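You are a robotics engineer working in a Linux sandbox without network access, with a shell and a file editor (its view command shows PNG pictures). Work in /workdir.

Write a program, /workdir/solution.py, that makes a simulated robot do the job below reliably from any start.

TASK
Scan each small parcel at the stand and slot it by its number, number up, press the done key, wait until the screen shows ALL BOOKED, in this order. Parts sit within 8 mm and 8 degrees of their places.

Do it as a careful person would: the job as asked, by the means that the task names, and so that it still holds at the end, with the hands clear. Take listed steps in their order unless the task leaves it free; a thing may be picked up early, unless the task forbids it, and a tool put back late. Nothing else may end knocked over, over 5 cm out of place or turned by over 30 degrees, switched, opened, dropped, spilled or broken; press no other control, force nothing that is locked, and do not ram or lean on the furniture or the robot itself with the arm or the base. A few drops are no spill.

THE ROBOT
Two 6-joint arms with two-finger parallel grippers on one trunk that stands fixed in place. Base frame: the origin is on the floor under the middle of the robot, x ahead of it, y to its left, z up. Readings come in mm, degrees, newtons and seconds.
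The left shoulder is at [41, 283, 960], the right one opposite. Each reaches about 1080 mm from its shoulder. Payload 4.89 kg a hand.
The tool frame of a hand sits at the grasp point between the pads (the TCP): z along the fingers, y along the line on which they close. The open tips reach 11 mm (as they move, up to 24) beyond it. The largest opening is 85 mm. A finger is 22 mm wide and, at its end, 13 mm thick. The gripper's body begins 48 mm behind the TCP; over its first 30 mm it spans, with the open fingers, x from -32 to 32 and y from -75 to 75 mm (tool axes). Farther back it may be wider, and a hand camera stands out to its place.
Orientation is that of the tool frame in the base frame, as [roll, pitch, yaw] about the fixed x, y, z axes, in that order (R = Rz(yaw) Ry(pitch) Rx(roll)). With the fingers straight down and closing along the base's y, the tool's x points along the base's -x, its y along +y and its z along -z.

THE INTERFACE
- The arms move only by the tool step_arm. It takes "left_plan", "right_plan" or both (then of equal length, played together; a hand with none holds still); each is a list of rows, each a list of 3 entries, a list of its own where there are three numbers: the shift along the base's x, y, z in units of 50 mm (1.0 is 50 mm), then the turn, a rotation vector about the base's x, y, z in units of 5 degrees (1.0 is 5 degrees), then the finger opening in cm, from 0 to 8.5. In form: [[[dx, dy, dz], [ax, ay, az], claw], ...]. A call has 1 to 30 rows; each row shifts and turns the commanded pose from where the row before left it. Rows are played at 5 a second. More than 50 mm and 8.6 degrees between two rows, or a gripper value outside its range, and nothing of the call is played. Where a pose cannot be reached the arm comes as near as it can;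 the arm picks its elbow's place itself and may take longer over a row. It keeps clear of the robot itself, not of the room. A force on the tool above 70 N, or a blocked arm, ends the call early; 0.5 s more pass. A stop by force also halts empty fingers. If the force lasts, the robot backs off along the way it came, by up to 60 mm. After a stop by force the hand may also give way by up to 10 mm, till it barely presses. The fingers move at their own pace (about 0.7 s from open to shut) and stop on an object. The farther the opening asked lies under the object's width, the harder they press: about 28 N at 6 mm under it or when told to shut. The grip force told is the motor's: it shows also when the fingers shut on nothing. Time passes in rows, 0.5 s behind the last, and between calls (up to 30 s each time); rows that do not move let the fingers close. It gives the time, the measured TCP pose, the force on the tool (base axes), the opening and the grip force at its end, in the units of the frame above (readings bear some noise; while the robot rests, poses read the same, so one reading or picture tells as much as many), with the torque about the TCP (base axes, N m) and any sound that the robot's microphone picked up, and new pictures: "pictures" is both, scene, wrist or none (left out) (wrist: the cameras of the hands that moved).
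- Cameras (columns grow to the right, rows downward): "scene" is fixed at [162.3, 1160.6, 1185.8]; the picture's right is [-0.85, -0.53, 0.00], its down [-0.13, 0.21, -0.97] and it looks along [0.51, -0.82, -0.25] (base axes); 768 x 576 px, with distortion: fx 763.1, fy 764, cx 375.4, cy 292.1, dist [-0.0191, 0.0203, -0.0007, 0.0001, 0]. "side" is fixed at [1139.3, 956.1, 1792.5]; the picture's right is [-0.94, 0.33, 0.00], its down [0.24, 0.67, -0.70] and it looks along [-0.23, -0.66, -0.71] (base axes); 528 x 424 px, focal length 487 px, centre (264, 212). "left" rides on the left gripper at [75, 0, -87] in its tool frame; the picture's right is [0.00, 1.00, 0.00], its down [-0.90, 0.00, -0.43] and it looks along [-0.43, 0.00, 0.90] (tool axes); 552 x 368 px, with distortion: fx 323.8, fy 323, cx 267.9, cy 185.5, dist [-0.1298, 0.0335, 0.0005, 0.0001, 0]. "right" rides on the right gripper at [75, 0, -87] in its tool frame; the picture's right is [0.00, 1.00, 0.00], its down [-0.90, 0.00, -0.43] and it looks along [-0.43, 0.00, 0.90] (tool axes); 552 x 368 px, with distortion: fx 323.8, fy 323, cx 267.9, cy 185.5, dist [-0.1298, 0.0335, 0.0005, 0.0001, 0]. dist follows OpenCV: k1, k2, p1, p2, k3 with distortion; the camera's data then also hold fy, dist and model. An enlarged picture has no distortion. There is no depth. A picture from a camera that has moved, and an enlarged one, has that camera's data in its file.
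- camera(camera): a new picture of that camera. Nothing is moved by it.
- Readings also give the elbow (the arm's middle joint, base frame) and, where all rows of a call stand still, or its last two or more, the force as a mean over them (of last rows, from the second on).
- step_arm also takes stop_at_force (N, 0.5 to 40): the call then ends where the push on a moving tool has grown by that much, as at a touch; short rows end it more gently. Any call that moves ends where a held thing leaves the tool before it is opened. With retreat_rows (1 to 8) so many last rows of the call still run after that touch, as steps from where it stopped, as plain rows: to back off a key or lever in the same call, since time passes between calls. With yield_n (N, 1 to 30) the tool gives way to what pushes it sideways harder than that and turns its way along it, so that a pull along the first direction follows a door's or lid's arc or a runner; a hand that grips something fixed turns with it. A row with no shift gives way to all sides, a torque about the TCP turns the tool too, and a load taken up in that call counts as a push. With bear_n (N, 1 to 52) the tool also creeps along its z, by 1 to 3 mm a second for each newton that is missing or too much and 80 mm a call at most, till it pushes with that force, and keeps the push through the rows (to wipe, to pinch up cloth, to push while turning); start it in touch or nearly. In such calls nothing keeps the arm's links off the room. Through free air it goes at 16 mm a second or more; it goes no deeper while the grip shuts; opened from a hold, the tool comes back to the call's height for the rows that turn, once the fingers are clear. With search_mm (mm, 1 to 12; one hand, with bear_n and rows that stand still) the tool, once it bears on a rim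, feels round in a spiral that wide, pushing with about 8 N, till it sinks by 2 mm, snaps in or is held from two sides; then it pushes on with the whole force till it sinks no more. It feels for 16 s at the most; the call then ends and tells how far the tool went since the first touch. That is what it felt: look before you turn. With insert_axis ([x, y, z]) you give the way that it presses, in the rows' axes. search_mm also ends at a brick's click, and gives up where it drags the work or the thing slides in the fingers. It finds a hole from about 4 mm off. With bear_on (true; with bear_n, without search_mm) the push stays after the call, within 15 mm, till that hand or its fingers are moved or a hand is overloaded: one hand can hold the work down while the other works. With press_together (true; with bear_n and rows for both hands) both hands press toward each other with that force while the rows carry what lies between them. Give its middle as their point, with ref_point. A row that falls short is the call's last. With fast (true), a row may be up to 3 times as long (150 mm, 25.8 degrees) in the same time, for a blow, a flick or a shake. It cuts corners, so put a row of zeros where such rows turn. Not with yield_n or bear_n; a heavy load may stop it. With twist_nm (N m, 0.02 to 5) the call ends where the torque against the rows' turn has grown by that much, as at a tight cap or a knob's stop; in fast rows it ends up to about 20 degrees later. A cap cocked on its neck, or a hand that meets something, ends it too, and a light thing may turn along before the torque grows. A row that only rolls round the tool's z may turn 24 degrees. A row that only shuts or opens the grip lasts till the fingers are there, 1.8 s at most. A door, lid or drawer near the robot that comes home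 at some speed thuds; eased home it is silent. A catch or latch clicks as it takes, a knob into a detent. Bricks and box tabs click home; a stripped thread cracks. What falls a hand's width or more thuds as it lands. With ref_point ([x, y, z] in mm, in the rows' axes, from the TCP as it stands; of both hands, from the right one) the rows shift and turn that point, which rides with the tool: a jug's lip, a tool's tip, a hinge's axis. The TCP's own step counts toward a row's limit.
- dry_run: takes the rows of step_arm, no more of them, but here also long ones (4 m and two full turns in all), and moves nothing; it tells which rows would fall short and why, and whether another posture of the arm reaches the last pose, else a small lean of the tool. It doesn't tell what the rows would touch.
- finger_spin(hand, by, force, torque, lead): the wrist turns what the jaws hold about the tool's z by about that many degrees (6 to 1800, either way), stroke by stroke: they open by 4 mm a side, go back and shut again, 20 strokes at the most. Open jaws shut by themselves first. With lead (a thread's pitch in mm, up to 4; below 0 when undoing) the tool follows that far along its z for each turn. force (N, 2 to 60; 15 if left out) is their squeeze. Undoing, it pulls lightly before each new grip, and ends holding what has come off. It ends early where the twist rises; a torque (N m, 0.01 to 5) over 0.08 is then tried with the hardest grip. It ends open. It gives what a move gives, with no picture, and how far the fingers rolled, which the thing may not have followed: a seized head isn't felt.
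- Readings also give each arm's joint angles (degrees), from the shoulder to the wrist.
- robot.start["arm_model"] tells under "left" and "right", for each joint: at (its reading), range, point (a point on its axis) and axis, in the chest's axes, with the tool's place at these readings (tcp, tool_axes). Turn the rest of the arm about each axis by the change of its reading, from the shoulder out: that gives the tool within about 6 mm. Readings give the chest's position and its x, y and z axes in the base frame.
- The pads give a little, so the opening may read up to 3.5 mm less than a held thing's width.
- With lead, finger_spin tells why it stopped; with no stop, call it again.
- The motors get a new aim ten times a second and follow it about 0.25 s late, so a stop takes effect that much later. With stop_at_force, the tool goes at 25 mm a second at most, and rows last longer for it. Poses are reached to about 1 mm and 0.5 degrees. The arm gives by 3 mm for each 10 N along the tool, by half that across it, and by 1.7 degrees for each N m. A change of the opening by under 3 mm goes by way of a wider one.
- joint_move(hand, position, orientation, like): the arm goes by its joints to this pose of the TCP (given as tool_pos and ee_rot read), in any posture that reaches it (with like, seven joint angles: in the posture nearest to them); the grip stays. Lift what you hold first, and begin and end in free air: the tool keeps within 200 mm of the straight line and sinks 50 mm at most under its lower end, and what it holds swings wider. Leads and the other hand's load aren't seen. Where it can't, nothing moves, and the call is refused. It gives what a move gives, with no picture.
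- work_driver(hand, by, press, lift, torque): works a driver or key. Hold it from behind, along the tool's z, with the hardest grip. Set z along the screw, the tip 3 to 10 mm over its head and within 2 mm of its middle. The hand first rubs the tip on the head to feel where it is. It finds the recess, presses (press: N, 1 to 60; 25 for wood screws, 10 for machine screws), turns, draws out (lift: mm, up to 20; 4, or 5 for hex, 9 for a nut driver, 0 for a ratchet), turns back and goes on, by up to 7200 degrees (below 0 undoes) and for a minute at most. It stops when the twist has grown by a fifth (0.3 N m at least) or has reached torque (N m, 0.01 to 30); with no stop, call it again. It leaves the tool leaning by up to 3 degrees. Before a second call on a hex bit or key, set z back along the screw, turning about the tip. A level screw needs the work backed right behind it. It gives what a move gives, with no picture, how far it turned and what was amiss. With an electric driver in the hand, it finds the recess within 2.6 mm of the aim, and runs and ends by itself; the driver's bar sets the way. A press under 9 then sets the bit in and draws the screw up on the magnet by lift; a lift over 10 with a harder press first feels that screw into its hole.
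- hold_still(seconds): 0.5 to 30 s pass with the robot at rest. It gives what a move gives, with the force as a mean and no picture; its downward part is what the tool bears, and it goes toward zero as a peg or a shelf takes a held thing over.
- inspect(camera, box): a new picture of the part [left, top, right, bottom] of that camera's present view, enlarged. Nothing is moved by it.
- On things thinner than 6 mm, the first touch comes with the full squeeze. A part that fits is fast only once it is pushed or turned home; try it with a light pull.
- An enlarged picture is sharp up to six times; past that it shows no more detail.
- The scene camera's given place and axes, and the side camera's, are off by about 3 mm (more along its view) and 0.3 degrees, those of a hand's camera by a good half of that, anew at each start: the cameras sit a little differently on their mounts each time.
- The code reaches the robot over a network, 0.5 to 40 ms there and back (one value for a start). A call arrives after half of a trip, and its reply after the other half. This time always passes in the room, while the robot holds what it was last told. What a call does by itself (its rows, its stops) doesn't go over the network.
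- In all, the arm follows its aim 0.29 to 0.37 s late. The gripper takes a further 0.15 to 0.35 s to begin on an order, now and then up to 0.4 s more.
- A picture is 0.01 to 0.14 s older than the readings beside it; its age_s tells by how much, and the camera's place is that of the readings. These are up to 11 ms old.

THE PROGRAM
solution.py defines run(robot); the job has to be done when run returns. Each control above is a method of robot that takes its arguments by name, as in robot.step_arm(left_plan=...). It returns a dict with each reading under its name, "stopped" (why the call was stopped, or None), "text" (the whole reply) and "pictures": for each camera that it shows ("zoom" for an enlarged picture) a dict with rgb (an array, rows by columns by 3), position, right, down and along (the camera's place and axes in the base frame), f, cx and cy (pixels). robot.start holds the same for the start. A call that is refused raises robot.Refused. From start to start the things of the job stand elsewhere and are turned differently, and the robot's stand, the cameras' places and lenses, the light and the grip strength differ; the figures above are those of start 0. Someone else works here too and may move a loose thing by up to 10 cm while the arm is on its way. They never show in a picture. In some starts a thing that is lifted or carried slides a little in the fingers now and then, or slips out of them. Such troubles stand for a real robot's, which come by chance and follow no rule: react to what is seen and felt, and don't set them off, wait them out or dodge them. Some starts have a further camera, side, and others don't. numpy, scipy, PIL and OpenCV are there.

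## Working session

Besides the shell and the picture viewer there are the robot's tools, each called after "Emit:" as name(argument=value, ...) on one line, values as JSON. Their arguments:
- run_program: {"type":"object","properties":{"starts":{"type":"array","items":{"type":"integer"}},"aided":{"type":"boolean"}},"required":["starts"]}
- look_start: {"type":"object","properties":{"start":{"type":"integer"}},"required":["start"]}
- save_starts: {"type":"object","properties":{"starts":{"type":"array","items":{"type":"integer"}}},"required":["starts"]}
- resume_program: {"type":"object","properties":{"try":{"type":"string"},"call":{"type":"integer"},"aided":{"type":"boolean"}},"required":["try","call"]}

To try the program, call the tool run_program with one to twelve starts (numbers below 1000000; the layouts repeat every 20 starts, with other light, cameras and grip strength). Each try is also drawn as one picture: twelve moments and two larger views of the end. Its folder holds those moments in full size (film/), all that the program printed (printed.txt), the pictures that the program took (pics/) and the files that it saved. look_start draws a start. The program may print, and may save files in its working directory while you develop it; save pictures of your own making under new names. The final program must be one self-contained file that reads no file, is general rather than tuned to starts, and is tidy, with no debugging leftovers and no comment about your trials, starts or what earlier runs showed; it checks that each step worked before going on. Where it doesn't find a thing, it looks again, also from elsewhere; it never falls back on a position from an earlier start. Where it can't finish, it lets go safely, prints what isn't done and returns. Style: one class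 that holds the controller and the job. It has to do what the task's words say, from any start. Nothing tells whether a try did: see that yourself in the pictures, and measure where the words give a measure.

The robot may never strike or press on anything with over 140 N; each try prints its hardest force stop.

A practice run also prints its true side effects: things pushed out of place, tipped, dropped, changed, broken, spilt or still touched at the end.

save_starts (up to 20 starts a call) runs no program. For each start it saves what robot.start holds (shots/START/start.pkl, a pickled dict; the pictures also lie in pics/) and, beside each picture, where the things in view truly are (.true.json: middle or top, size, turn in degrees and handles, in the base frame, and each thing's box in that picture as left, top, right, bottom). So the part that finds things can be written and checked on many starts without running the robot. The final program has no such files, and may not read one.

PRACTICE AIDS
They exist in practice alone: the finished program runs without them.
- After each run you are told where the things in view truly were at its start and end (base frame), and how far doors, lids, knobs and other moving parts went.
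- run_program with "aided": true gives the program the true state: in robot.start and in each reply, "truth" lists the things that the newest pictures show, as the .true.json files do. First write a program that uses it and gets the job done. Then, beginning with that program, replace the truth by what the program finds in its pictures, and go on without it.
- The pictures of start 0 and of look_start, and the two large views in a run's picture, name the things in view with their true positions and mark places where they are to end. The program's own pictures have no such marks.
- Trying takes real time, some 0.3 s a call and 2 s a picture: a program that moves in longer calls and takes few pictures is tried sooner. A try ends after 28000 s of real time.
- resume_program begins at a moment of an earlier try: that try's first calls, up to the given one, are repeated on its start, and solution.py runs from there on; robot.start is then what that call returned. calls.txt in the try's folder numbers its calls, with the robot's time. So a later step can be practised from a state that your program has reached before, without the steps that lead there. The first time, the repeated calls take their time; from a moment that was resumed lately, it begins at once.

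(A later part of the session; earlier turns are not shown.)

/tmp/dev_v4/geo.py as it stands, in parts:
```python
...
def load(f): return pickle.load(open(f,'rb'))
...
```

Emit:
run_program(starts=[120,121,124,125,126,127,130,133,134,138], aided=false)

```text
start 120: the program ran to its end; ended at 996 s after 590 calls; force stops 0; side effects: none; picture: runs/025_start120/film.png
truly, at the start (base frame, mm): small parcel middle [827.0, -9.0, 776.0], turned 71.0 degrees; small parcel middle [681.0, -53.0, 783.0], turned -28.0 degrees; small parcel middle [733.0, -200.0, 780.0], turned 174.0 degrees; small parcel middle [694.0, -275.0, 777.0], turned -179.0 degrees; small parcel middle [700.0, -388.0, 784.0], turned -1.0 degrees; small parcel middle [945.0, -21.0, 781.0], turned 24.0 degrees; small parcel middle [887.0, -126.0, 778.0], turned 174.0 degrees; small parcel middle [877.0, -196.0, 785.0], turned 180.0 degrees; small parcel middle [893.0, -334.0, 782.0], turned 9.0 degrees; small parcel middle [859.0, -415.0, 779.0], turned 173.0 degrees; done key middle [723.0, 60.0, 764.0], slid to -0.0 (shut 0.0, open 3.0); arrivals screen middle [1125.0, -170.0, 870.0], turned -90.0 degrees
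truly, at the end (base frame, mm): small parcel middle [872.0, 398.0, 782.0], turned 0.0 degrees; small parcel middle [716.0, 398.0, 789.0], turned 0.0 degrees; small parcel middle [872.0, 187.0, 786.0], turned -180.0 degrees; small parcel middle [716.0, 189.0, 783.0], turned 180.0 degrees; small parcel middle [716.0, 328.0, 790.0], turned 0.0 degrees; small parcel middle [872.0, 256.0, 787.0], turned 0.0 degrees; small parcel middle [717.0, 467.0, 784.0], turned 180.0 degrees; small parcel middle [739.0, -6.0, 778.0], turned 87.0 degrees; small parcel middle [715.0, 259.0, 788.0], turned 0.0 degrees; small parcel middle [873.0, 327.0, 785.0], turned 180.0 degrees; done key middle [723.0, 60.0, 764.0], slid to 0.5 (shut 0.0, open 3.0); arrivals screen middle [1125.0, -170.0, 870.0], turned -90.0 degrees; track roller middle [735.0, 616.0, 766.0], turned -90.0 degrees; track roller middle [735.0, 672.0, 766.0], turned -90.0 degrees; track roller middle [735.0, 728.0, 766.0], turned -90.0 degrees; roller holder middle [735.0, 700.0, 755.0], turned -90.0 degrees
truly, parts that move: done key slides from 0 (shut) to 3 (open) mm: -0 at the start, -0 to 2.5 on the way, 0.5 at the end
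parcel 6 slipped out of the right hand; trying again
parcel 6 slipped out of the left hand; trying again
Not finished: no way was found to get at the remaining parcels. Parcels not scanned and slotted: [6]. The screen has not shown ALL BOOKED.

start 121: the program ran to its end; ended at 908 s after 588 calls; force stops 0; side effects: none; picture: runs/025_start121/film.png
truly, at the start (base frame, mm): small parcel middle [710.0, -38.0, 776.0], turned -7.0 degrees; small parcel middle [678.0, -131.0, 783.0], turned 173.0 degrees; small parcel middle [667.0, -208.0, 780.0], turned 180.0 degrees; small parcel middle [731.0, -281.0, 777.0], turned -180.0 degrees; small parcel middle [682.0, -384.0, 784.0], turned 42.0 degrees; small parcel middle [858.0, -9.0, 781.0], turned 104.0 degrees; small parcel middle [882.0, -137.0, 778.0], turned 179.0 degrees; small parcel middle [947.0, -203.0, 785.0], turned -3.0 degrees; small parcel middle [878.0, -286.0, 782.0], turned 171.0 degrees; small parcel middle [957.0, -397.0, 779.0], turned 26.0 degrees; done key middle [723.0, 60.0, 764.0], slid to -0.0 (shut 0.0, open 3.0); arrivals screen middle [1125.0, -170.0, 870.0], turned -90.0 degrees
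truly, at the end (base frame, mm): small parcel middle [872.0, 397.0, 782.0], turned 0.0 degrees; small parcel middle [715.0, 398.0, 789.0], turned 180.0 degrees; small parcel middle [872.0, 187.0, 786.0], turned 180.0 degrees; small parcel middle [715.0, 187.0, 783.0], turned 180.0 degrees; small parcel middle [716.0, 326.0, 790.0], turned 0.0 degrees; small parcel middle [871.0, 257.0, 787.0], turned 0.0 degrees; small parcel middle [715.0, 467.0, 784.0], turned 180.0 degrees; small parcel middle [873.0, 466.0, 791.0], turned 0.0 degrees; small parcel middle [716.0, 257.0, 788.0], turned -180.0 degrees; small parcel middle [873.0, 327.0, 785.0], turned 0.0 degrees; done key middle [723.0, 60.0, 764.0], slid to -0.0 (shut 0.0, open 3.0); arrivals screen middle [1125.0, -170.0, 870.0], turned -90.0 degrees
truly, parts that move: done key slides from 0 (shut) to 3 (open) mm: -0 at the start, -0 to 2.4 on the way, -0 at the end
All ten parcels are scanned and slotted, and the screen shows ALL BOOKED.

start 124: the program ran to its end; ended at 954 s after 555 calls; force stops 0; side effects: none; picture: runs/025_start124/film.png
truly, at the start (base frame, mm): small parcel middle [645.0, -90.0, 776.0], turned -68.0 degrees; small parcel middle [701.0, -232.0, 783.0], turned -12.0 degrees; small parcel middle [698.0, -329.0, 780.0], turned 178.0 degrees; small parcel middle [716.0, -399.0, 777.0], turned -176.0 degrees; small parcel middle [661.0, -503.0, 784.0], turned 179.0 degrees; small parcel middle [815.0, -48.0, 781.0], turned -121.0 degrees; small parcel middle [823.0, -210.0, 778.0], turned -71.0 degrees; small parcel middle [855.0, -317.0, 785.0], turned 180.0 degrees; small parcel middle [960.0, -401.0, 782.0], turned 179.0 degrees; small parcel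 middle [899.0, -507.0, 779.0], turned 164.0 degrees; done key middle [723.0, -40.0, 764.0], slid to -0.0 (shut 0.0, open 3.0); arrivals screen middle [1125.0, -270.0, 870.0], turned -90.0 degrees
truly, at the end (base frame, mm): small parcel middle [871.0, 299.0, 782.0], turned 0.0 degrees; small parcel middle [715.0, 297.0, 789.0], turned 0.0 degrees; small parcel middle [871.0, 88.0, 786.0], turned 180.0 degrees; small parcel middle [717.0, 88.0, 783.0], turned 180.0 degrees; small parcel middle [716.0, 228.0, 790.0], turned 180.0 degrees; small parcel middle [872.0, 160.0, 787.0], turned 0.0 degrees; small parcel middle [715.0, 368.0, 784.0], turned 0.0 degrees; small parcel middle [872.0, 369.0, 791.0], turned 180.0 degrees; small parcel middle [715.0, 157.0, 788.0], turned 180.0 degrees; small parcel middle [872.0, 228.0, 785.0], turned -180.0 degrees; done key middle [723.0, -40.0, 764.0], slid to -0.0 (shut 0.0, open 3.0); arrivals screen middle [1125.0, -270.0, 870.0], turned -90.0 degrees
truly, parts that move: done key slides from 0 (shut) to 3 (open) mm: -0 at the start, -0 to 2.5 on the way, -0 at the end
parcel 2 slipped out of the left hand; trying again
parcel 10 slipped out of the right hand; trying again
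parcel 4 slipped out of the right hand; trying again
parcel 3 slipped out of the right hand; trying again
parcel 3 slipped out of the left hand; trying again
All ten parcels are scanned and slotted, and the screen shows ALL BOOKED.

start 125: the program ran to its end; ended at 956 s after 617 calls; force stops 0; side effects: none; picture: runs/025_start125/film.png
truly, at the start (base frame, mm): small parcel middle [672.0, 21.0, 776.0], turned 119.0 degrees; small parcel middle [688.0, -85.0, 783.0], turned 170.0 degrees; small parcel middle [694.0, -156.0, 780.0], turned 180.0 degrees; small parcel middle [724.0, -225.0, 777.0], turned -180.0 degrees; small parcel middle [637.0, -340.0, 784.0], turned -88.0 degrees; small parcel middle [814.0, 111.0, 781.0], turned 96.0 degrees; small parcel middle [935.0, -12.0, 778.0], turned 163.0 degrees; small parcel middle [865.0, -157.0, 785.0], turned -167.0 degrees; small parcel middle [952.0, -239.0, 782.0], turned -180.0 degrees; small parcel middle [731.0, -344.0, 779.0], turned 111.0 degrees; done key middle [723.0, 110.0, 764.0], slid to -0.0 (shut 0.0, open 3.0); arrivals screen middle [1125.0, -120.0, 870.0], turned -90.0 degrees; track roller middle [735.0, 666.0, 766.0], turned -90.0 degrees; track roller middle [735.0, 722.0, 766.0], turned -90.0 degrees
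truly, at the end (base frame, mm): small parcel middle [872.0, 449.0, 782.0], turned 180.0 degrees; small parcel middle [716.0, 447.0, 789.0], turned 180.0 degrees; small parcel middle [873.0, 238.0, 786.0], turned -180.0 degrees; small parcel middle [716.0, 237.0, 783.0], turned 180.0 degrees; small parcel middle [717.0, 377.0, 790.0], turned -180.0 degrees; small parcel middle [873.0, 307.0, 787.0], turned 180.0 degrees; small parcel middle [717.0, 518.0, 784.0], turned 180.0 degrees; small parcel middle [872.0, 517.0, 791.0], turned 180.0 degrees; small parcel middle [715.0, 308.0, 788.0], turned -180.0 degrees; small parcel middle [872.0, 377.0, 785.0], turned 180.0 degrees; done key middle [723.0, 110.0, 764.0], slid to -0.0 (shut 0.0, open 3.0); arrivals screen middle [1125.0, -120.0, 870.0], turned -90.0 degrees
truly, parts that move: done key slides from 0 (shut) to 3 (open) mm: -0 at the start, -0 to 2.7 on the way, -0 at the end
parcel 9 slipped out of the left hand; trying again
parcel 7 slipped out of the left hand; trying again
parcel 5 slipped out of the left hand; trying again
parcel 3 slipped out of the left hand; trying again
parcel 4 slipped out of the right hand; trying again
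All ten parcels are scanned and slotted, and the screen shows ALL BOOKED.

start 126: the program ran to its end; ended at 883 s after 546 calls; force stops 0; side effects: none; picture: runs/025_start126/film.png
truly, at the start (base frame, mm): small parcel middle [710.0, -113.0, 776.0], turned -168.0 degrees; small parcel middle [695.0, -211.0, 783.0], turned -167.0 degrees; small parcel middle [804.0, -316.0, 780.0], turned -178.0 degrees; small parcel middle [736.0, -436.0, 777.0], turned -124.0 degrees; small parcel middle [634.0, -488.0, 784.0], turned -99.0 degrees; small parcel middle [886.0, -78.0, 781.0], turned -131.0 degrees; small parcel middle [871.0, -207.0, 778.0], turned 16.0 degrees; small parcel middle [968.0, -318.0, 785.0], turned 172.0 degrees; small parcel middle [863.0, -389.0, 782.0], turned 179.0 degrees; small parcel middle [970.0, -479.0, 779.0], turned -19.0 degrees; done key middle [723.0, -40.0, 764.0], slid to -0.0 (shut 0.0, open 3.0); arrivals screen middle [1125.0, -270.0, 870.0], turned -90.0 degrees
truly, at the end (base frame, mm): small parcel middle [873.0, 298.0, 782.0], turned 180.0 degrees; small parcel middle [717.0, 298.0, 789.0], turned 180.0 degrees; small parcel middle [872.0, 87.0, 786.0], turned -180.0 degrees; small parcel middle [717.0, 89.0, 783.0], turned -180.0 degrees; small parcel middle [717.0, 229.0, 790.0], turned 0.0 degrees; small parcel middle [872.0, 158.0, 787.0], turned 180.0 degrees; small parcel middle [716.0, 368.0, 784.0], turned 0.0 degrees; small parcel middle [873.0, 368.0, 791.0], turned 180.0 degrees; small parcel middle [716.0, 159.0, 788.0], turned 180.0 degrees; small parcel middle [873.0, 228.0, 785.0], turned 0.0 degrees; done key middle [723.0, -40.0, 764.0], slid to -0.0 (shut 0.0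, open 3.0); arrivals screen middle [1125.0, -270.0, 870.0], turned -90.0 degrees
truly, parts that move: done key slides from 0 (shut) to 3 (open) mm: -0 at the start, -0 to 2.6 on the way, -0 at the end
All ten parcels are scanned and slotted, and the screen shows ALL BOOKED.

start 127: the program ran to its end; ended at 1116 s after 643 calls; force stops 0; side effects: none; picture: runs/025_start127/film.png
truly, at the start (base frame, mm): small parcel middle [730.0, -46.0, 776.0], turned -164.0 degrees; small parcel middle [726.0, -131.0, 783.0], turned -176.0 degrees; small parcel middle [745.0, -211.0, 780.0], turned 169.0 degrees; small parcel middle [676.0, -319.0, 777.0], turned -144.0 degrees; small parcel middle [647.0, -423.0, 784.0], turned 175.0 degrees; small parcel middle [874.0, 1.0, 781.0], turned 18.0 degrees; small parcel middle [885.0, -129.0, 778.0], turned -171.0 degrees; small parcel middle [963.0, -206.0, 785.0], turned 178.0 degrees; small parcel middle [954.0, -280.0, 782.0], turned 179.0 degrees; small parcel middle [950.0, -383.0, 779.0], turned -175.0 degrees; done key middle [723.0, 60.0, 764.0], slid to -0.0 (shut 0.0, open 3.0); arrivals screen middle [1125.0, -170.0, 870.0], turned -90.0 degrees
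truly, at the end (base frame, mm): small parcel middle [873.0, 398.0, 782.0], turned -180.0 degrees; small parcel middle [717.0, 397.0, 789.0], turned 180.0 degrees; small parcel middle [872.0, 188.0, 786.0], turned 180.0 degrees; small parcel middle [716.0, 188.0, 783.0], turned 180.0 degrees; small parcel middle [717.0, 328.0, 790.0], turned 180.0 degrees; small parcel middle [873.0, 257.0, 787.0], turned 0.0 degrees; small parcel middle [717.0, 467.0, 784.0], turned -180.0 degrees; small parcel middle [873.0, 468.0, 791.0], turned 180.0 degrees; small parcel middle [717.0, 258.0, 788.0], turned 180.0 degrees; small parcel middle [873.0, 327.0, 785.0], turned 180.0 degrees; done key middle [723.0, 60.0, 764.0], slid to -0.0 (shut 0.0, open 3.0); arrivals screen middle [1125.0, -170.0, 870.0], turned -90.0 degrees; arrivals notice middle [1053.0, 279.0, 834.0], turned -88.0 degrees
truly, parts that move: done key slides from 0 (shut) to 3 (open) mm: -0 at the start, -0 to 2.5 on the way, -0 at the end
a finger met something on its way down to parcel 1; trying again
parcel 6 slipped out of the right hand; trying again
parcel 8 slipped out of the left hand; trying again
parcel 6 slipped out of the right hand; trying again
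All ten parcels are scanned and slotted, and the screen shows ALL BOOKED.

start 130: the program ran to its end; ended at 1025 s after 657 calls; force stops 0; side effects: none; picture: runs/025_start130/film.png
truly, at the start (base frame, mm): small parcel middle [705.0, 74.0, 776.0], turned -159.0 degrees; small parcel middle [762.0, -12.0, 783.0], turned 171.0 degrees; small parcel middle [736.0, -103.0, 780.0], turned -178.0 degrees; small parcel middle [712.0, -187.0, 777.0], turned -180.0 degrees; small parcel middle [721.0, -293.0, 784.0], turned -119.0 degrees; small parcel middle [870.0, 139.0, 781.0], turned 140.0 degrees; small parcel middle [941.0, -13.0, 778.0], turned 15.0 degrees; small parcel middle [953.0, -116.0, 785.0], turned -8.0 degrees; small parcel middle [903.0, -201.0, 782.0], turned 173.0 degrees; small parcel middle [852.0, -301.0, 779.0], turned -163.0 degrees; done key middle [723.0, 160.0, 764.0], slid to -0.0 (shut 0.0, open 3.0); arrivals screen middle [1125.0, -70.0, 870.0], turned -90.0 degrees
truly, at the end (base frame, mm): small parcel middle [872.0, 498.0, 782.0], turned 180.0 degrees; small parcel middle [716.0, 498.0, 789.0], turned -180.0 degrees; small parcel middle [871.0, 288.0, 786.0], turned 180.0 degrees; small parcel middle [716.0, 288.0, 783.0], turned 180.0 degrees; small parcel middle [715.0, 428.0, 790.0], turned 180.0 degrees; small parcel middle [872.0, 357.0, 787.0], turned 180.0 degrees; small parcel middle [715.0, 567.0, 784.0], turned 0.0 degrees; small parcel middle [872.0, 568.0, 791.0], turned 1.0 degrees; small parcel middle [716.0, 358.0, 788.0], turned 180.0 degrees; small parcel middle [872.0, 428.0, 785.0], turned -180.0 degrees; done key middle [723.0, 160.0, 764.0], slid to -0.0 (shut 0.0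, open 3.0); arrivals screen middle [1125.0, -70.0, 870.0], turned -90.0 degrees
truly, parts that move: done key slides from 0 (shut) to 3 (open) mm: -0 at the start, -0 to 2.6 on the way, -0 at the end
parcel 2 slipped out of the left hand; trying again
parcel 10 slipped out of the left hand; trying again
parcel 5 slipped out of the left hand; trying again
parcel 2 slipped out of the left hand; trying again
parcel 8 met something on its way down; trying again
parcel 6 slipped out of the left hand; trying again
parcel 1 slipped out of the right hand; trying again
parcel 1 slipped out of the right hand; trying again
All ten parcels are scanned and slotted, and the screen shows ALL BOOKED.

start 133: the program ran to its end; ended at 1017 s after 614 calls; force stops 0; side effects: none; picture: runs/025_start133/film.png
truly, at the start (base frame, mm): small parcel middle [677.0, -12.0, 776.0], turned -4.0 degrees; small parcel middle [682.0, -125.0, 783.0], turned 178.0 degrees; small parcel middle [725.0, -203.0, 780.0], turned 174.0 degrees; small parcel middle [687.0, -282.0, 777.0], turned 180.0 degrees; small parcel middle [715.0, -388.0, 784.0], turned -46.0 degrees; small parcel middle [822.0, -2.0, 781.0], turned -3.0 degrees; small parcel middle [926.0, -119.0, 778.0], turned -171.0 degrees; small parcel middle [877.0, -206.0, 785.0], turned 179.0 degrees; small parcel middle [870.0, -283.0, 782.0], turned 165.0 degrees; small parcel middle [949.0, -368.0, 779.0], turned 170.0 degrees; done key middle [723.0, 60.0, 764.0], slid to -0.0 (shut 0.0, open 3.0); arrivals screen middle [1125.0, -170.0, 870.0], turned -90.0 degrees
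truly, at the end (base frame, mm): small parcel middle [871.0, 397.0, 782.0], turned 0.0 degrees; small parcel middle [717.0, 398.0, 789.0], turned -180.0 degrees; small parcel middle [871.0, 187.0, 786.0], turned 180.0 degrees; small parcel middle [715.0, 186.0, 783.0], turned 180.0 degrees; small parcel middle [716.0, 327.0, 790.0], turned 0.0 degrees; small parcel middle [871.0, 258.0, 787.0], turned 0.0 degrees; small parcel middle [716.0, 466.0, 784.0], turned -180.0 degrees; small parcel middle [872.0, 467.0, 791.0], turned 180.0 degrees; small parcel middle [716.0, 258.0, 788.0], turned -180.0 degrees; small parcel middle [873.0, 328.0, 785.0], turned 179.0 degrees; done key middle [723.0, 60.0, 764.0], slid to -0.0 (shut 0.0, open 3.0); arrivals screen middle [1125.0, -170.0, 870.0], turned -90.0 degrees
truly, parts that move: done key slides from 0 (shut) to 3 (open) mm: -0 at the start, -0 to 2.5 on the way, -0 at the end
parcel 7 slipped out of the left hand; trying again
parcel 2 slipped out of the left hand; trying again
parcel 7 slipped out of the left hand; trying again
parcel 4 slipped out of the left hand; trying again
parcel 4 slipped out of the left hand; trying again
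All ten parcels are scanned and slotted, and the screen shows ALL BOOKED.

start 134: the program ran to its end; ended at 1046 s after 643 calls; force stops 0; side effects: none; picture: runs/025_start134/film.png
truly, at the start (base frame, mm): small parcel middle [706.0, -82.0, 776.0], turned 171.0 degrees; small parcel middle [675.0, -181.0, 783.0], turned -180.0 degrees; small parcel middle [700.0, -254.0, 780.0], turned -175.0 degrees; small parcel middle [683.0, -325.0, 777.0], turned -178.0 degrees; small parcel middle [688.0, -444.0, 784.0], turned -48.0 degrees; small parcel middle [875.0, -42.0, 781.0], turned 39.0 degrees; small parcel middle [876.0, -186.0, 778.0], turned 179.0 degrees; small parcel middle [836.0, -254.0, 785.0], turned -179.0 degrees; small parcel middle [841.0, -374.0, 782.0], turned 162.0 degrees; small parcel middle [995.0, -382.0, 779.0], turned 49.0 degrees; done key middle [723.0, 10.0, 764.0], slid to -0.0 (shut 0.0, open 3.0); arrivals screen middle [1125.0, -220.0, 870.0], turned -90.0 degrees
truly, at the end (base frame, mm): small parcel middle [873.0, 348.0, 782.0], turned -180.0 degrees; small parcel middle [716.0, 348.0, 789.0], turned -180.0 degrees; small parcel middle [873.0, 139.0, 786.0], turned 180.0 degrees; small parcel middle [716.0, 137.0, 783.0], turned 180.0 degrees; small parcel middle [717.0, 278.0, 790.0], turned 0.0 degrees; small parcel middle [870.0, 208.0, 787.0], turned 0.0 degrees; small parcel middle [715.0, 417.0, 784.0], turned -180.0 degrees; small parcel middle [872.0, 418.0, 791.0], turned 180.0 degrees; small parcel middle [717.0, 208.0, 788.0], turned -180.0 degrees; small parcel middle [873.0, 278.0, 785.0], turned 0.0 degrees; done key middle [723.0, 10.0, 764.0], slid to -0.0 (shut 0.0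, open 3.0); arrivals screen middle [1125.0, -220.0, 870.0], turned -90.0 degrees
truly, parts that move: done key slides from 0 (shut) to 3 (open) mm: -0 at the start, -0 to 2.8 on the way, -0 at the end
parcel 10 slipped out of the right hand; trying again
parcel 1 slipped out of the left hand; trying again
parcel 3 met something on its way down; trying again
All ten parcels are scanned and slotted, and the screen shows ALL BOOKED.

start 138: the program ran to its end; ended at 1019 s after 642 calls; force stops 0; side effects: none; picture: runs/025_start138/film.png
truly, at the start (base frame, mm): small parcel middle [685.0, -93.0, 776.0], turned 9.0 degrees; small parcel middle [791.0, -185.0, 783.0], turned -152.0 degrees; small parcel middle [711.0, -301.0, 780.0], turned -177.0 degrees; small parcel middle [697.0, -367.0, 777.0], turned 180.0 degrees; small parcel middle [708.0, -457.0, 784.0], turned 165.0 degrees; small parcel middle [856.0, 5.0, 781.0], turned 126.0 degrees; small parcel middle [976.0, -105.0, 778.0], turned -178.0 degrees; small parcel middle [873.0, -278.0, 785.0], turned 0.0 degrees; small parcel middle [903.0, -352.0, 782.0], turned -174.0 degrees; small parcel middle [944.0, -424.0, 779.0], turned -176.0 degrees; done key middle [723.0, 10.0, 764.0], slid to -0.0 (shut 0.0, open 3.0); arrivals screen middle [1125.0, -220.0, 870.0], turned -90.0 degrees
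truly, at the end (base frame, mm): small parcel middle [871.0, 347.0, 782.0], turned 0.0 degrees; small parcel middle [716.0, 348.0, 789.0], turned 180.0 degrees; small parcel middle [872.0, 138.0, 786.0], turned 180.0 degrees; small parcel middle [714.0, 138.0, 783.0], turned 180.0 degrees; small parcel middle [717.0, 278.0, 790.0], turned -180.0 degrees; small parcel middle [872.0, 207.0, 787.0], turned -180.0 degrees; small parcel middle [715.0, 418.0, 784.0], turned 180.0 degrees; small parcel middle [873.0, 417.0, 791.0], turned 0.0 degrees; small parcel middle [716.0, 206.0, 788.0], turned -180.0 degrees; small parcel middle [872.0, 279.0, 785.0], turned 180.0 degrees; done key middle [723.0, 10.0, 764.0], slid to -0.0 (shut 0.0, open 3.0); arrivals screen middle [1125.0, -220.0, 870.0], turned -90.0 degrees
truly, parts that move: done key slides from 0 (shut) to 3 (open) mm: -0 at the start, -0 to 2.6 on the way, -0 at the end
parcel 6 slipped out of the left hand; trying again
parcel 1 slipped out of the left hand; trying again
parcel 5 slipped out of the left hand; trying again
All ten parcels are scanned and slotted, and the screen shows ALL BOOKED.
```

View /workdir/runs/025_start120/film.png

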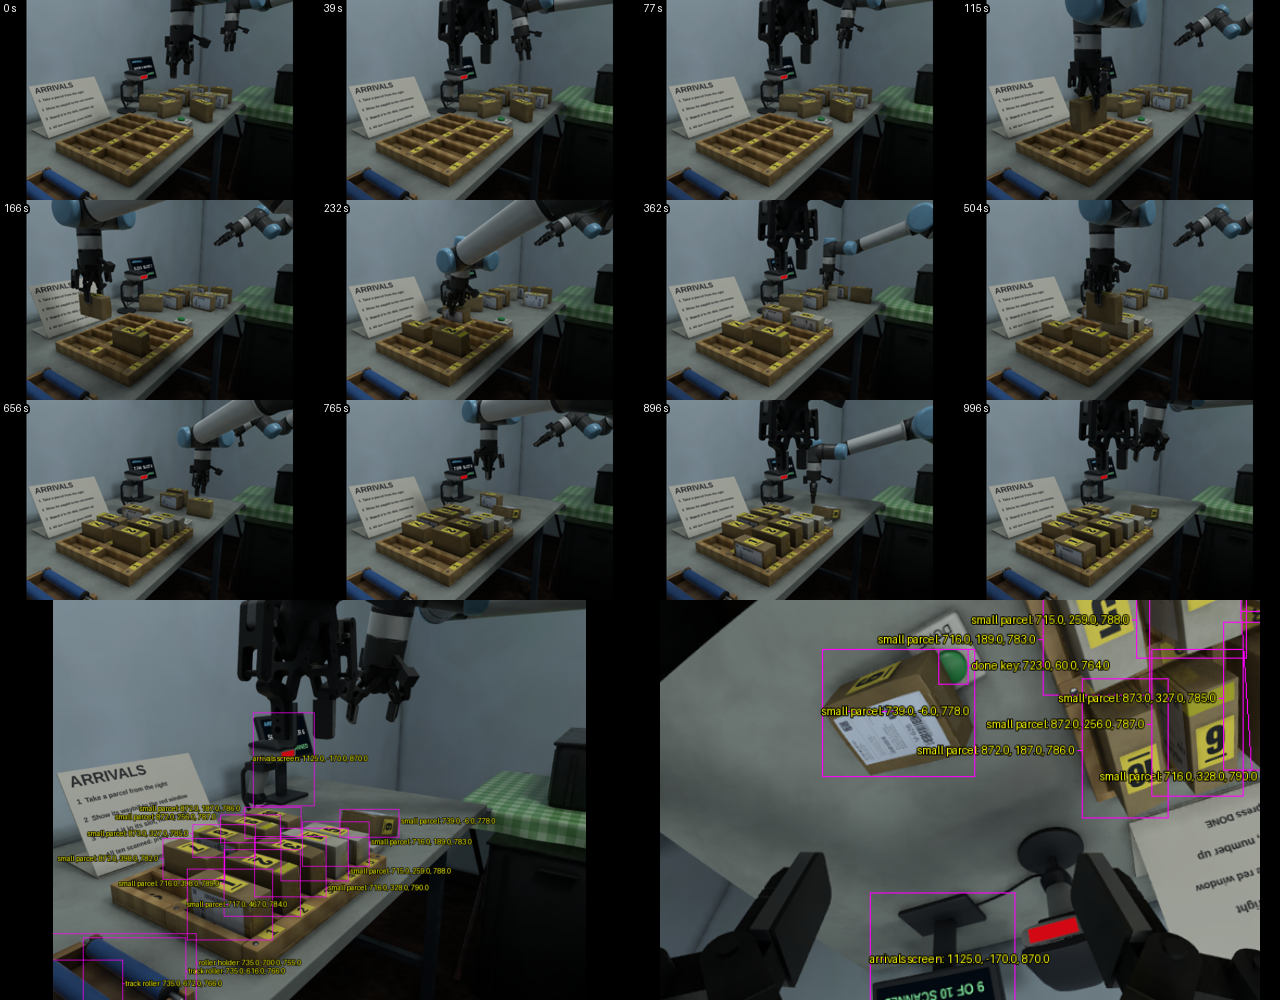

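View /workdir/runs/025_start130/film.png

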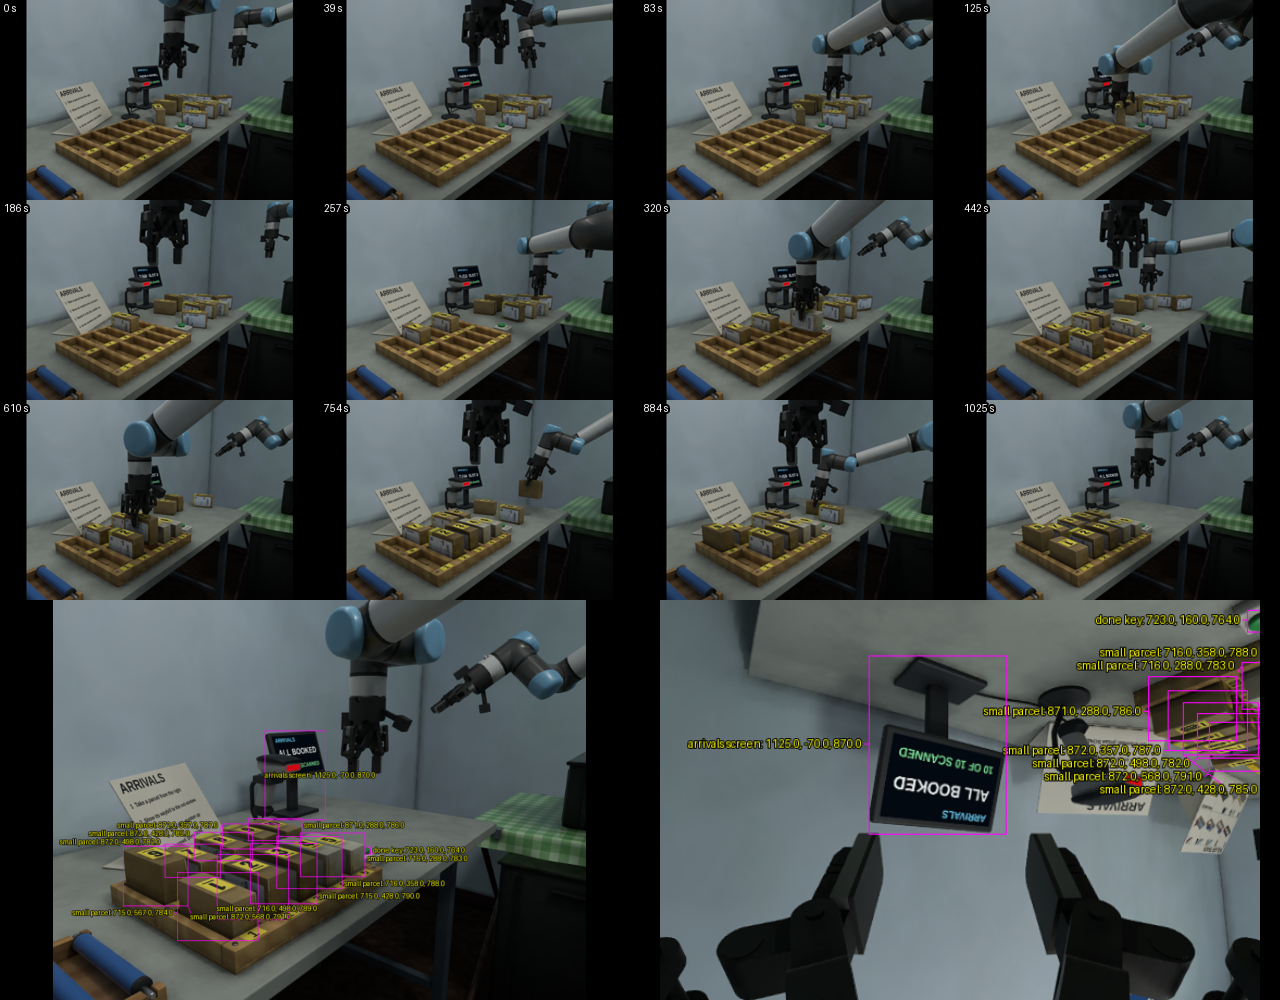

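```bash
cd /workdir/runs/025_start120; ls; ls pics | wc -l; head -5 calls.txt; grep -n "left the tool" calls.txt | head; cat printed.txt; ls pics | tail -30
```

```text
calls.txt
film
film.png
pics
printed.txt
solution.py
306
1 2.0 s step_arm
2 3.6 s step_arm
3 3.6 s camera
4 6.1 s step_arm
5 6.1 s camera
parcel 6 slipped out of the right hand; trying again
parcel 6 slipped out of the left hand; trying again
Not finished: no way was found to get at the remaining parcels. Parcels not scanned and slotted: [6]. The screen has not shown ALL BOOKED.
580_left.json
580_left.png
586_left.json
586_left.png
601_right.json
601_right.png
603_right.json
603_right.png
605_right.json
605_right.png
607_right.json
607_right.png
620_right.json
620_right.png
623_right.json
623_right.png
625_right.json
625_right.png
627_right.json
627_right.png
637_right.json
637_right.png
639_right.json
639_right.png
641_right.json
641_right.png
643_right.json
643_right.png
645_right.json
645_right.png
```

```bash
cd /workdir/runs/025_start120; cat /workdir/dev/mont.py; python3 - <<'EOF'
import glob,json,os
calls=[l.split() for l in open('calls.txt').read().split('\n') if 'inspect' in l or 'camera' in l]
fs=sorted([f for f in glob.glob('pics/*.png') if not f.split('/')[-1].startswith('000')],key=lambda f:int(f.split('/')[-1].split('_')[0]))
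for c,f in zip(calls,fs):
    j=json.load(open(f[:-3]+'json'))
    if 330<float(c[1])<520 or float(c[1])>870: print(c[:2],os.path.basename(f),[round(x) for x in j['position']],[round(x,2) for x in j['along']])
EOF
```

```text
import sys,cv2,numpy as np
def mont(files,out,cols=3,w=552):
    ims=[]
    for f in files:
        im=cv2.imread(f) if isinstance(f,str) else f
        im=cv2.resize(im,(w,int(im.shape[0]*w/im.shape[1])),interpolation=cv2.INTER_AREA if im.shape[1]>w else cv2.INTER_CUBIC)
        if isinstance(f,str): cv2.putText(im,f.split('/')[-1][:-4],(3,14),0,0.5,(0,255,255),1)
        ims.append(im)
    rows=[]
    for i in range(0,len(ims),cols):
        r=ims[i:i+cols]; H=max(x.shape[0] for x in r)
        r=[np.pad(x,((0,H-x.shape[0]),(0,0),(0,0))) for x in r]+[np.zeros((H,w,3),np.uint8)]*(cols-len(r))
        rows.append(np.hstack(r))
    cv2.imwrite(out,np.vstack(rows))
if __name__=='__main__': mont(sys.argv[4:],sys.argv[1],int(sys.argv[2]),int(sys.argv[3]))
['201', '331.5'] 237_left.png [639, 189, 995] [0.44, -0.0, -0.9]
['205', '336.7'] 241_left.png [640, 189, 938] [0.44, -0.01, -0.9]
['212', '345.6'] 249_left.png [639, 190, 998] [0.44, -0.01, -0.9]
['215', '355.2'] 252_right.png [821, -344, 950] [0.43, 0.07, -0.9]
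['221', '364.3'] 259_right.png [819, -345, 1011] [0.43, 0.07, -0.9]
['223', '369.3'] 261_right.png [630, -140, 1008] [0.43, 0.0, -0.9]
['226', '374.8'] 264_right.png [630, -138, 911] [0.43, -0.01, -0.9]
['231', '380.6'] 269_right.png [631, -140, 1008] [0.43, 0.0, -0.9]
['234', '389.0'] 273_left.png [630, -139, 949] [0.43, 0.0, -0.9]
['241', '399.0'] 280_left.png [629, -140, 1010] [0.43, 0.01, -0.9]
['245', '405.9'] 285_zoom.png [641, -437, 1071] [0.85, 0.49, -0.2]
['247', '407.5'] 287_zoom.png [641, -437, 1071] [0.85, 0.49, -0.2]
['251', '412.6'] 291_zoom.png [641, -437, 1071] [0.85, 0.49, -0.2]
['254', '418.0'] 294_left.png [641, 259, 1006] [0.43, 0.0, -0.9]
['257', '422.2'] 297_left.png [641, 259, 947] [0.42, 0.01, -0.91]
['263', '429.8'] 304_left.png [640, 259, 1006] [0.43, -0.0, -0.9]
['266', '439.4'] 307_right.png [625, -386, 950] [0.43, -0.0, -0.9]
['275', '451.3'] 317_right.png [627, -386, 1015] [0.43, -0.0, -0.9]
['277', '455.0'] 319_right.png [632, -140, 1012] [0.43, 0.0, -0.9]
['281', '461.6'] 323_right.png [632, -141, 919] [0.43, 0.0, -0.9]
['286', '467.2'] 328_right.png [630, -141, 1011] [0.43, 0.01, -0.9]
['289', '475.0'] 331_left.png [630, -141, 950] [0.43, 0.01, -0.9]
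['296', '484.7'] 339_left.png [630, -139, 1013] [0.43, 0.0, -0.91]
['300', '491.6'] 343_zoom.png [642, -437, 1072] [0.85, 0.49, -0.2]
['302', '493.2'] 345_zoom.png [642, -437, 1072] [0.85, 0.49, -0.2]
['306', '498.2'] 349_zoom.png [642, -437, 1072] [0.85, 0.49, -0.2]
['309', '503.8'] 353_left.png [643, 330, 1010] [0.43, -0.0, -0.91]
['312', '508.2'] 356_left.png [643, 330, 953] [0.42, -0.0, -0.91]
['318', '515.8'] 362_left.png [644, 329, 1013] [0.42, -0.0, -0.91]
['532', '875.5'] 586_left.png [641, 469, 1015] [0.43, -0.0, -0.9]
['546', '903.4'] 601_right.png [706, -78, 1090] [0.39, 0.0, -0.92]
['548', '906.5'] 603_right.png [705, 53, 1090] [0.36, -0.36, -0.86]
['550', '910.6'] 605_right.png [704, -208, 1091] [0.36, 0.36, -0.86]
['552', '915.3'] 607_right.png [595, -77, 1091] [0.61, 0.0, -0.79]
['565', '940.9'] 620_right.png [658, -120, 1091] [0.4, -0.0, -0.92]
['567', '944.8'] 623_right.png [658, 8, 1091] [0.36, -0.35, -0.86]
['569', '948.9'] 625_right.png [659, -250, 1091] [0.36, 0.36, -0.86]
['571', '952.0'] 627_right.png [549, -121, 1090] [0.61, 0.01, -0.79]
['581', '974.9'] 637_right.png [731, -12, 1091] [0.4, 0.0, -0.92]
['583', '978.1'] 639_right.png [732, 117, 1090] [0.36, -0.35, -0.86]
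['585', '982.8'] 641_right.png [732, -143, 1090] [0.36, 0.36, -0.86]
['587', '987.6'] 643_right.png [622, -13, 1090] [0.61, -0.0, -0.79]
['589', '991.9'] 645_right.png [621, 117, 1091] [0.58, -0.31, -0.76]
```

```bash
cd /workdir/runs/025_start120; cat > /workdir/dev/lst.py <<'EOF'
import glob,json,os,sys
run=sys.argv[1]; a,b=map(float,sys.argv[2:4])
calls=[l.split() for l in open(run+'/calls.txt').read().split('\n') if 'inspect' in l or 'camera' in l]
fs=sorted([f for f in glob.glob(run+'/pics/*.png') if not f.split('/')[-1].startswith('000')],key=lambda f:int(f.split('/')[-1].split('_')[0]))
for c,f in zip(calls,fs):
    j=json.load(open(f[:-3]+'json'))
    if a<float(c[1])<b and 'zoom' not in f: print(c[:2],os.path.basename(f),[round(x) for x in j['position']],[round(x,2) for x in j['along']])
EOF
python3 /workdir/dev/lst.py . 515 700
```

```text
['318', '515.8'] 362_left.png [644, 329, 1013] [0.42, -0.0, -0.91]
['321', '523.9'] 365_right.png [785, -403, 950] [0.43, -0.05, -0.9]
['327', '533.1'] 372_right.png [785, -404, 1005] [0.43, -0.05, -0.9]
['329', '538.0'] 374_right.png [631, -141, 1001] [0.43, 0.0, -0.9]
['333', '544.6'] 378_right.png [630, -141, 908] [0.43, 0.01, -0.9]
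['339', '551.4'] 384_right.png [630, -139, 1002] [0.44, -0.0, -0.9]
['342', '560.0'] 388_left.png [630, -139, 950] [0.43, 0.0, -0.9]
['349', '570.4'] 395_left.png [629, -140, 1004] [0.43, 0.01, -0.9]
['362', '589.7'] 409_left.png [797, 327, 1002] [0.42, 0.0, -0.91]
['368', '598.0'] 415_left.png [798, 329, 947] [0.43, -0.01, -0.9]
['374', '605.7'] 421_left.png [797, 329, 1007] [0.43, -0.0, -0.9]
['377', '615.6'] 424_right.png [840, -71, 919] [0.65, 0.29, -0.7]
['384', '626.4'] 432_right.png [816, -76, 977] [0.66, 0.28, -0.7]
['386', '630.5'] 434_right.png [607, -90, 974] [0.71, -0.01, -0.7]
['389', '636.0'] 437_right.png [608, -88, 880] [0.71, -0.01, -0.7]
['397', '645.0'] 445_right.png [606, -89, 973] [0.72, -0.01, -0.7]
['400', '652.1'] 448_left.png [630, -89, 949] [0.43, 0.0, -0.9]
['409', '663.9'] 458_left.png [628, -87, 1007] [0.44, 0.0, -0.9]
['422', '682.9'] 471_left.png [797, 259, 1004] [0.44, -0.0, -0.9]
['428', '690.4'] 478_left.png [796, 258, 944] [0.44, -0.0, -0.9]
['434', '698.1'] 484_left.png [796, 259, 1004] [0.44, -0.0, -0.9]
```

```bash
cd /workdir/runs/025_start120; python3 /workdir/dev/lst.py . 120 335; python3 /workdir/dev/lst.py . 700 880
```

```text
['70', '122.2'] 089_left.png [641, 399, 948] [0.43, -0.01, -0.9]
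['79', '133.2'] 099_left.png [641, 400, 1007] [0.43, -0.0, -0.9]
['81', '137.5'] 102_left.png [801, -78, 950] [0.14, 0.41, -0.9]
['87', '147.8'] 109_left.png [802, -79, 1010] [0.14, 0.41, -0.9]
['100', '165.8'] 124_left.png [798, 398, 1007] [0.43, 0.0, -0.9]
['106', '173.1'] 130_left.png [798, 399, 948] [0.43, -0.0, -0.9]
['115', '184.0'] 140_left.png [800, 398, 1007] [0.42, -0.0, -0.91]
['118', '191.3'] 144_left.png [643, -187, 936] [0.58, -0.07, -0.81]
['125', '201.6'] 152_left.png [643, -187, 992] [0.58, -0.07, -0.82]
['139', '223.0'] 168_left.png [781, 190, 988] [0.58, -0.01, -0.81]
['142', '227.1'] 171_left.png [781, 189, 929] [0.58, -0.0, -0.81]
['148', '235.0'] 178_left.png [781, 190, 989] [0.58, -0.01, -0.81]
['151', '245.0'] 182_right.png [802, -194, 951] [0.43, -0.0, -0.9]
['161', '260.1'] 193_right.png [748, -194, 1091] [0.4, 0.0, -0.92]
['163', '271.6'] 195_right.png [620, -275, 950] [0.43, 0.01, -0.9]
['169', '280.9'] 202_right.png [621, -275, 1000] [0.43, 0.01, -0.9]
['171', '284.2'] 204_right.png [633, -140, 996] [0.43, 0.0, -0.9]
['174', '289.8'] 208_right.png [633, -140, 901] [0.43, 0.0, -0.9]
['179', '295.6'] 213_right.png [631, -139, 995] [0.43, -0.01, -0.9]
['182', '303.5'] 216_left.png [629, -139, 951] [0.43, 0.01, -0.9]
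['188', '312.9'] 223_left.png [629, -138, 1000] [0.43, 0.0, -0.9]
['201', '331.5'] 237_left.png [639, 189, 995] [0.44, -0.0, -0.9]
['437', '712.7'] 487_right.png [787, -185, 950] [0.43, -0.01, -0.9]
['445', '726.9'] 496_right.png [788, -187, 1017] [0.43, 0.0, -0.9]
['447', '730.7'] 498_right.png [606, -139, 1013] [0.44, 0.0, -0.9]
['450', '736.3'] 501_right.png [608, -141, 921] [0.43, 0.0, -0.9]
['455', '742.1'] 506_right.png [607, -140, 1015] [0.43, 0.0, -0.9]
['458', '749.7'] 509_left.png [629, -139, 950] [0.43, -0.0, -0.9]
['467', '761.5'] 518_left.png [628, -139, 1017] [0.43, -0.0, -0.9]
['472', '774.1'] 524_right.png [643, -29, 1091] [0.4, 0.0, -0.92]
['474', '777.8'] 526_right.png [645, 101, 1090] [0.36, -0.36, -0.86]
['476', '782.9'] 528_right.png [644, -158, 1090] [0.36, 0.37, -0.86]
['478', '786.3'] 530_right.png [534, -29, 1091] [0.61, 0.0, -0.8]
['480', '794.6'] 532_right.png [812, -117, 950] [0.43, -0.05, -0.9]
['486', '803.7'] 538_right.png [813, -116, 1004] [0.42, -0.05, -0.9]
['488', '807.3'] 541_right.png [633, -141, 1000] [0.43, -0.0, -0.91]
['491', '812.9'] 544_right.png [633, -140, 907] [0.43, 0.0, -0.9]
['496', '818.7'] 549_right.png [632, -140, 1001] [0.42, 0.0, -0.91]
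['499', '827.2'] 552_left.png [630, -138, 949] [0.43, 0.0, -0.9]
['507', '839.0'] 560_left.png [628, -140, 1009] [0.43, 0.01, -0.9]
['520', '859.0'] 574_left.png [642, 470, 1006] [0.43, -0.0, -0.9]
['526', '867.6'] 580_left.png [640, 469, 955] [0.43, -0.0, -0.9]
['532', '875.5'] 586_left.png [641, 469, 1015] [0.43, -0.0, -0.9]
```

```bash
cd /workdir/runs/025_start120/pics; python3 /workdir/dev/mont.py /tmp/m1.png 3 480 518_left.png 524_right.png 526_right.png 530_right.png 601_right.png 607_right.png 620_right.png 637_right.png 645_right.png; sed -n 465,473p ../calls.txt; sed -n 530,546p ../calls.txt
```

```text
465 759.6 s step_arm
466 761.5 s step_arm
467 761.5 s camera
468 765.4 s step_arm
469 767.5 s step_arm
470 771.0 s step_arm
471 774.0 s step_arm
472 774.1 s camera
473 777.8 s step_arm
530 873.6 s step_arm
531 875.4 s step_arm
532 875.5 s camera
533 878.4 s step_arm
534 880.4 s step_arm
535 883.5 s step_arm
536 884.5 s step_arm
537 885.5 s step_arm
538 886.6 s step_arm
539 887.6 s step_arm
540 890.7 s step_arm
541 895.9 s step_arm
542 897.6 s step_arm
543 899.4 s step_arm
544 901.5 s step_arm
545 903.3 s step_arm
546 903.4 s camera
```

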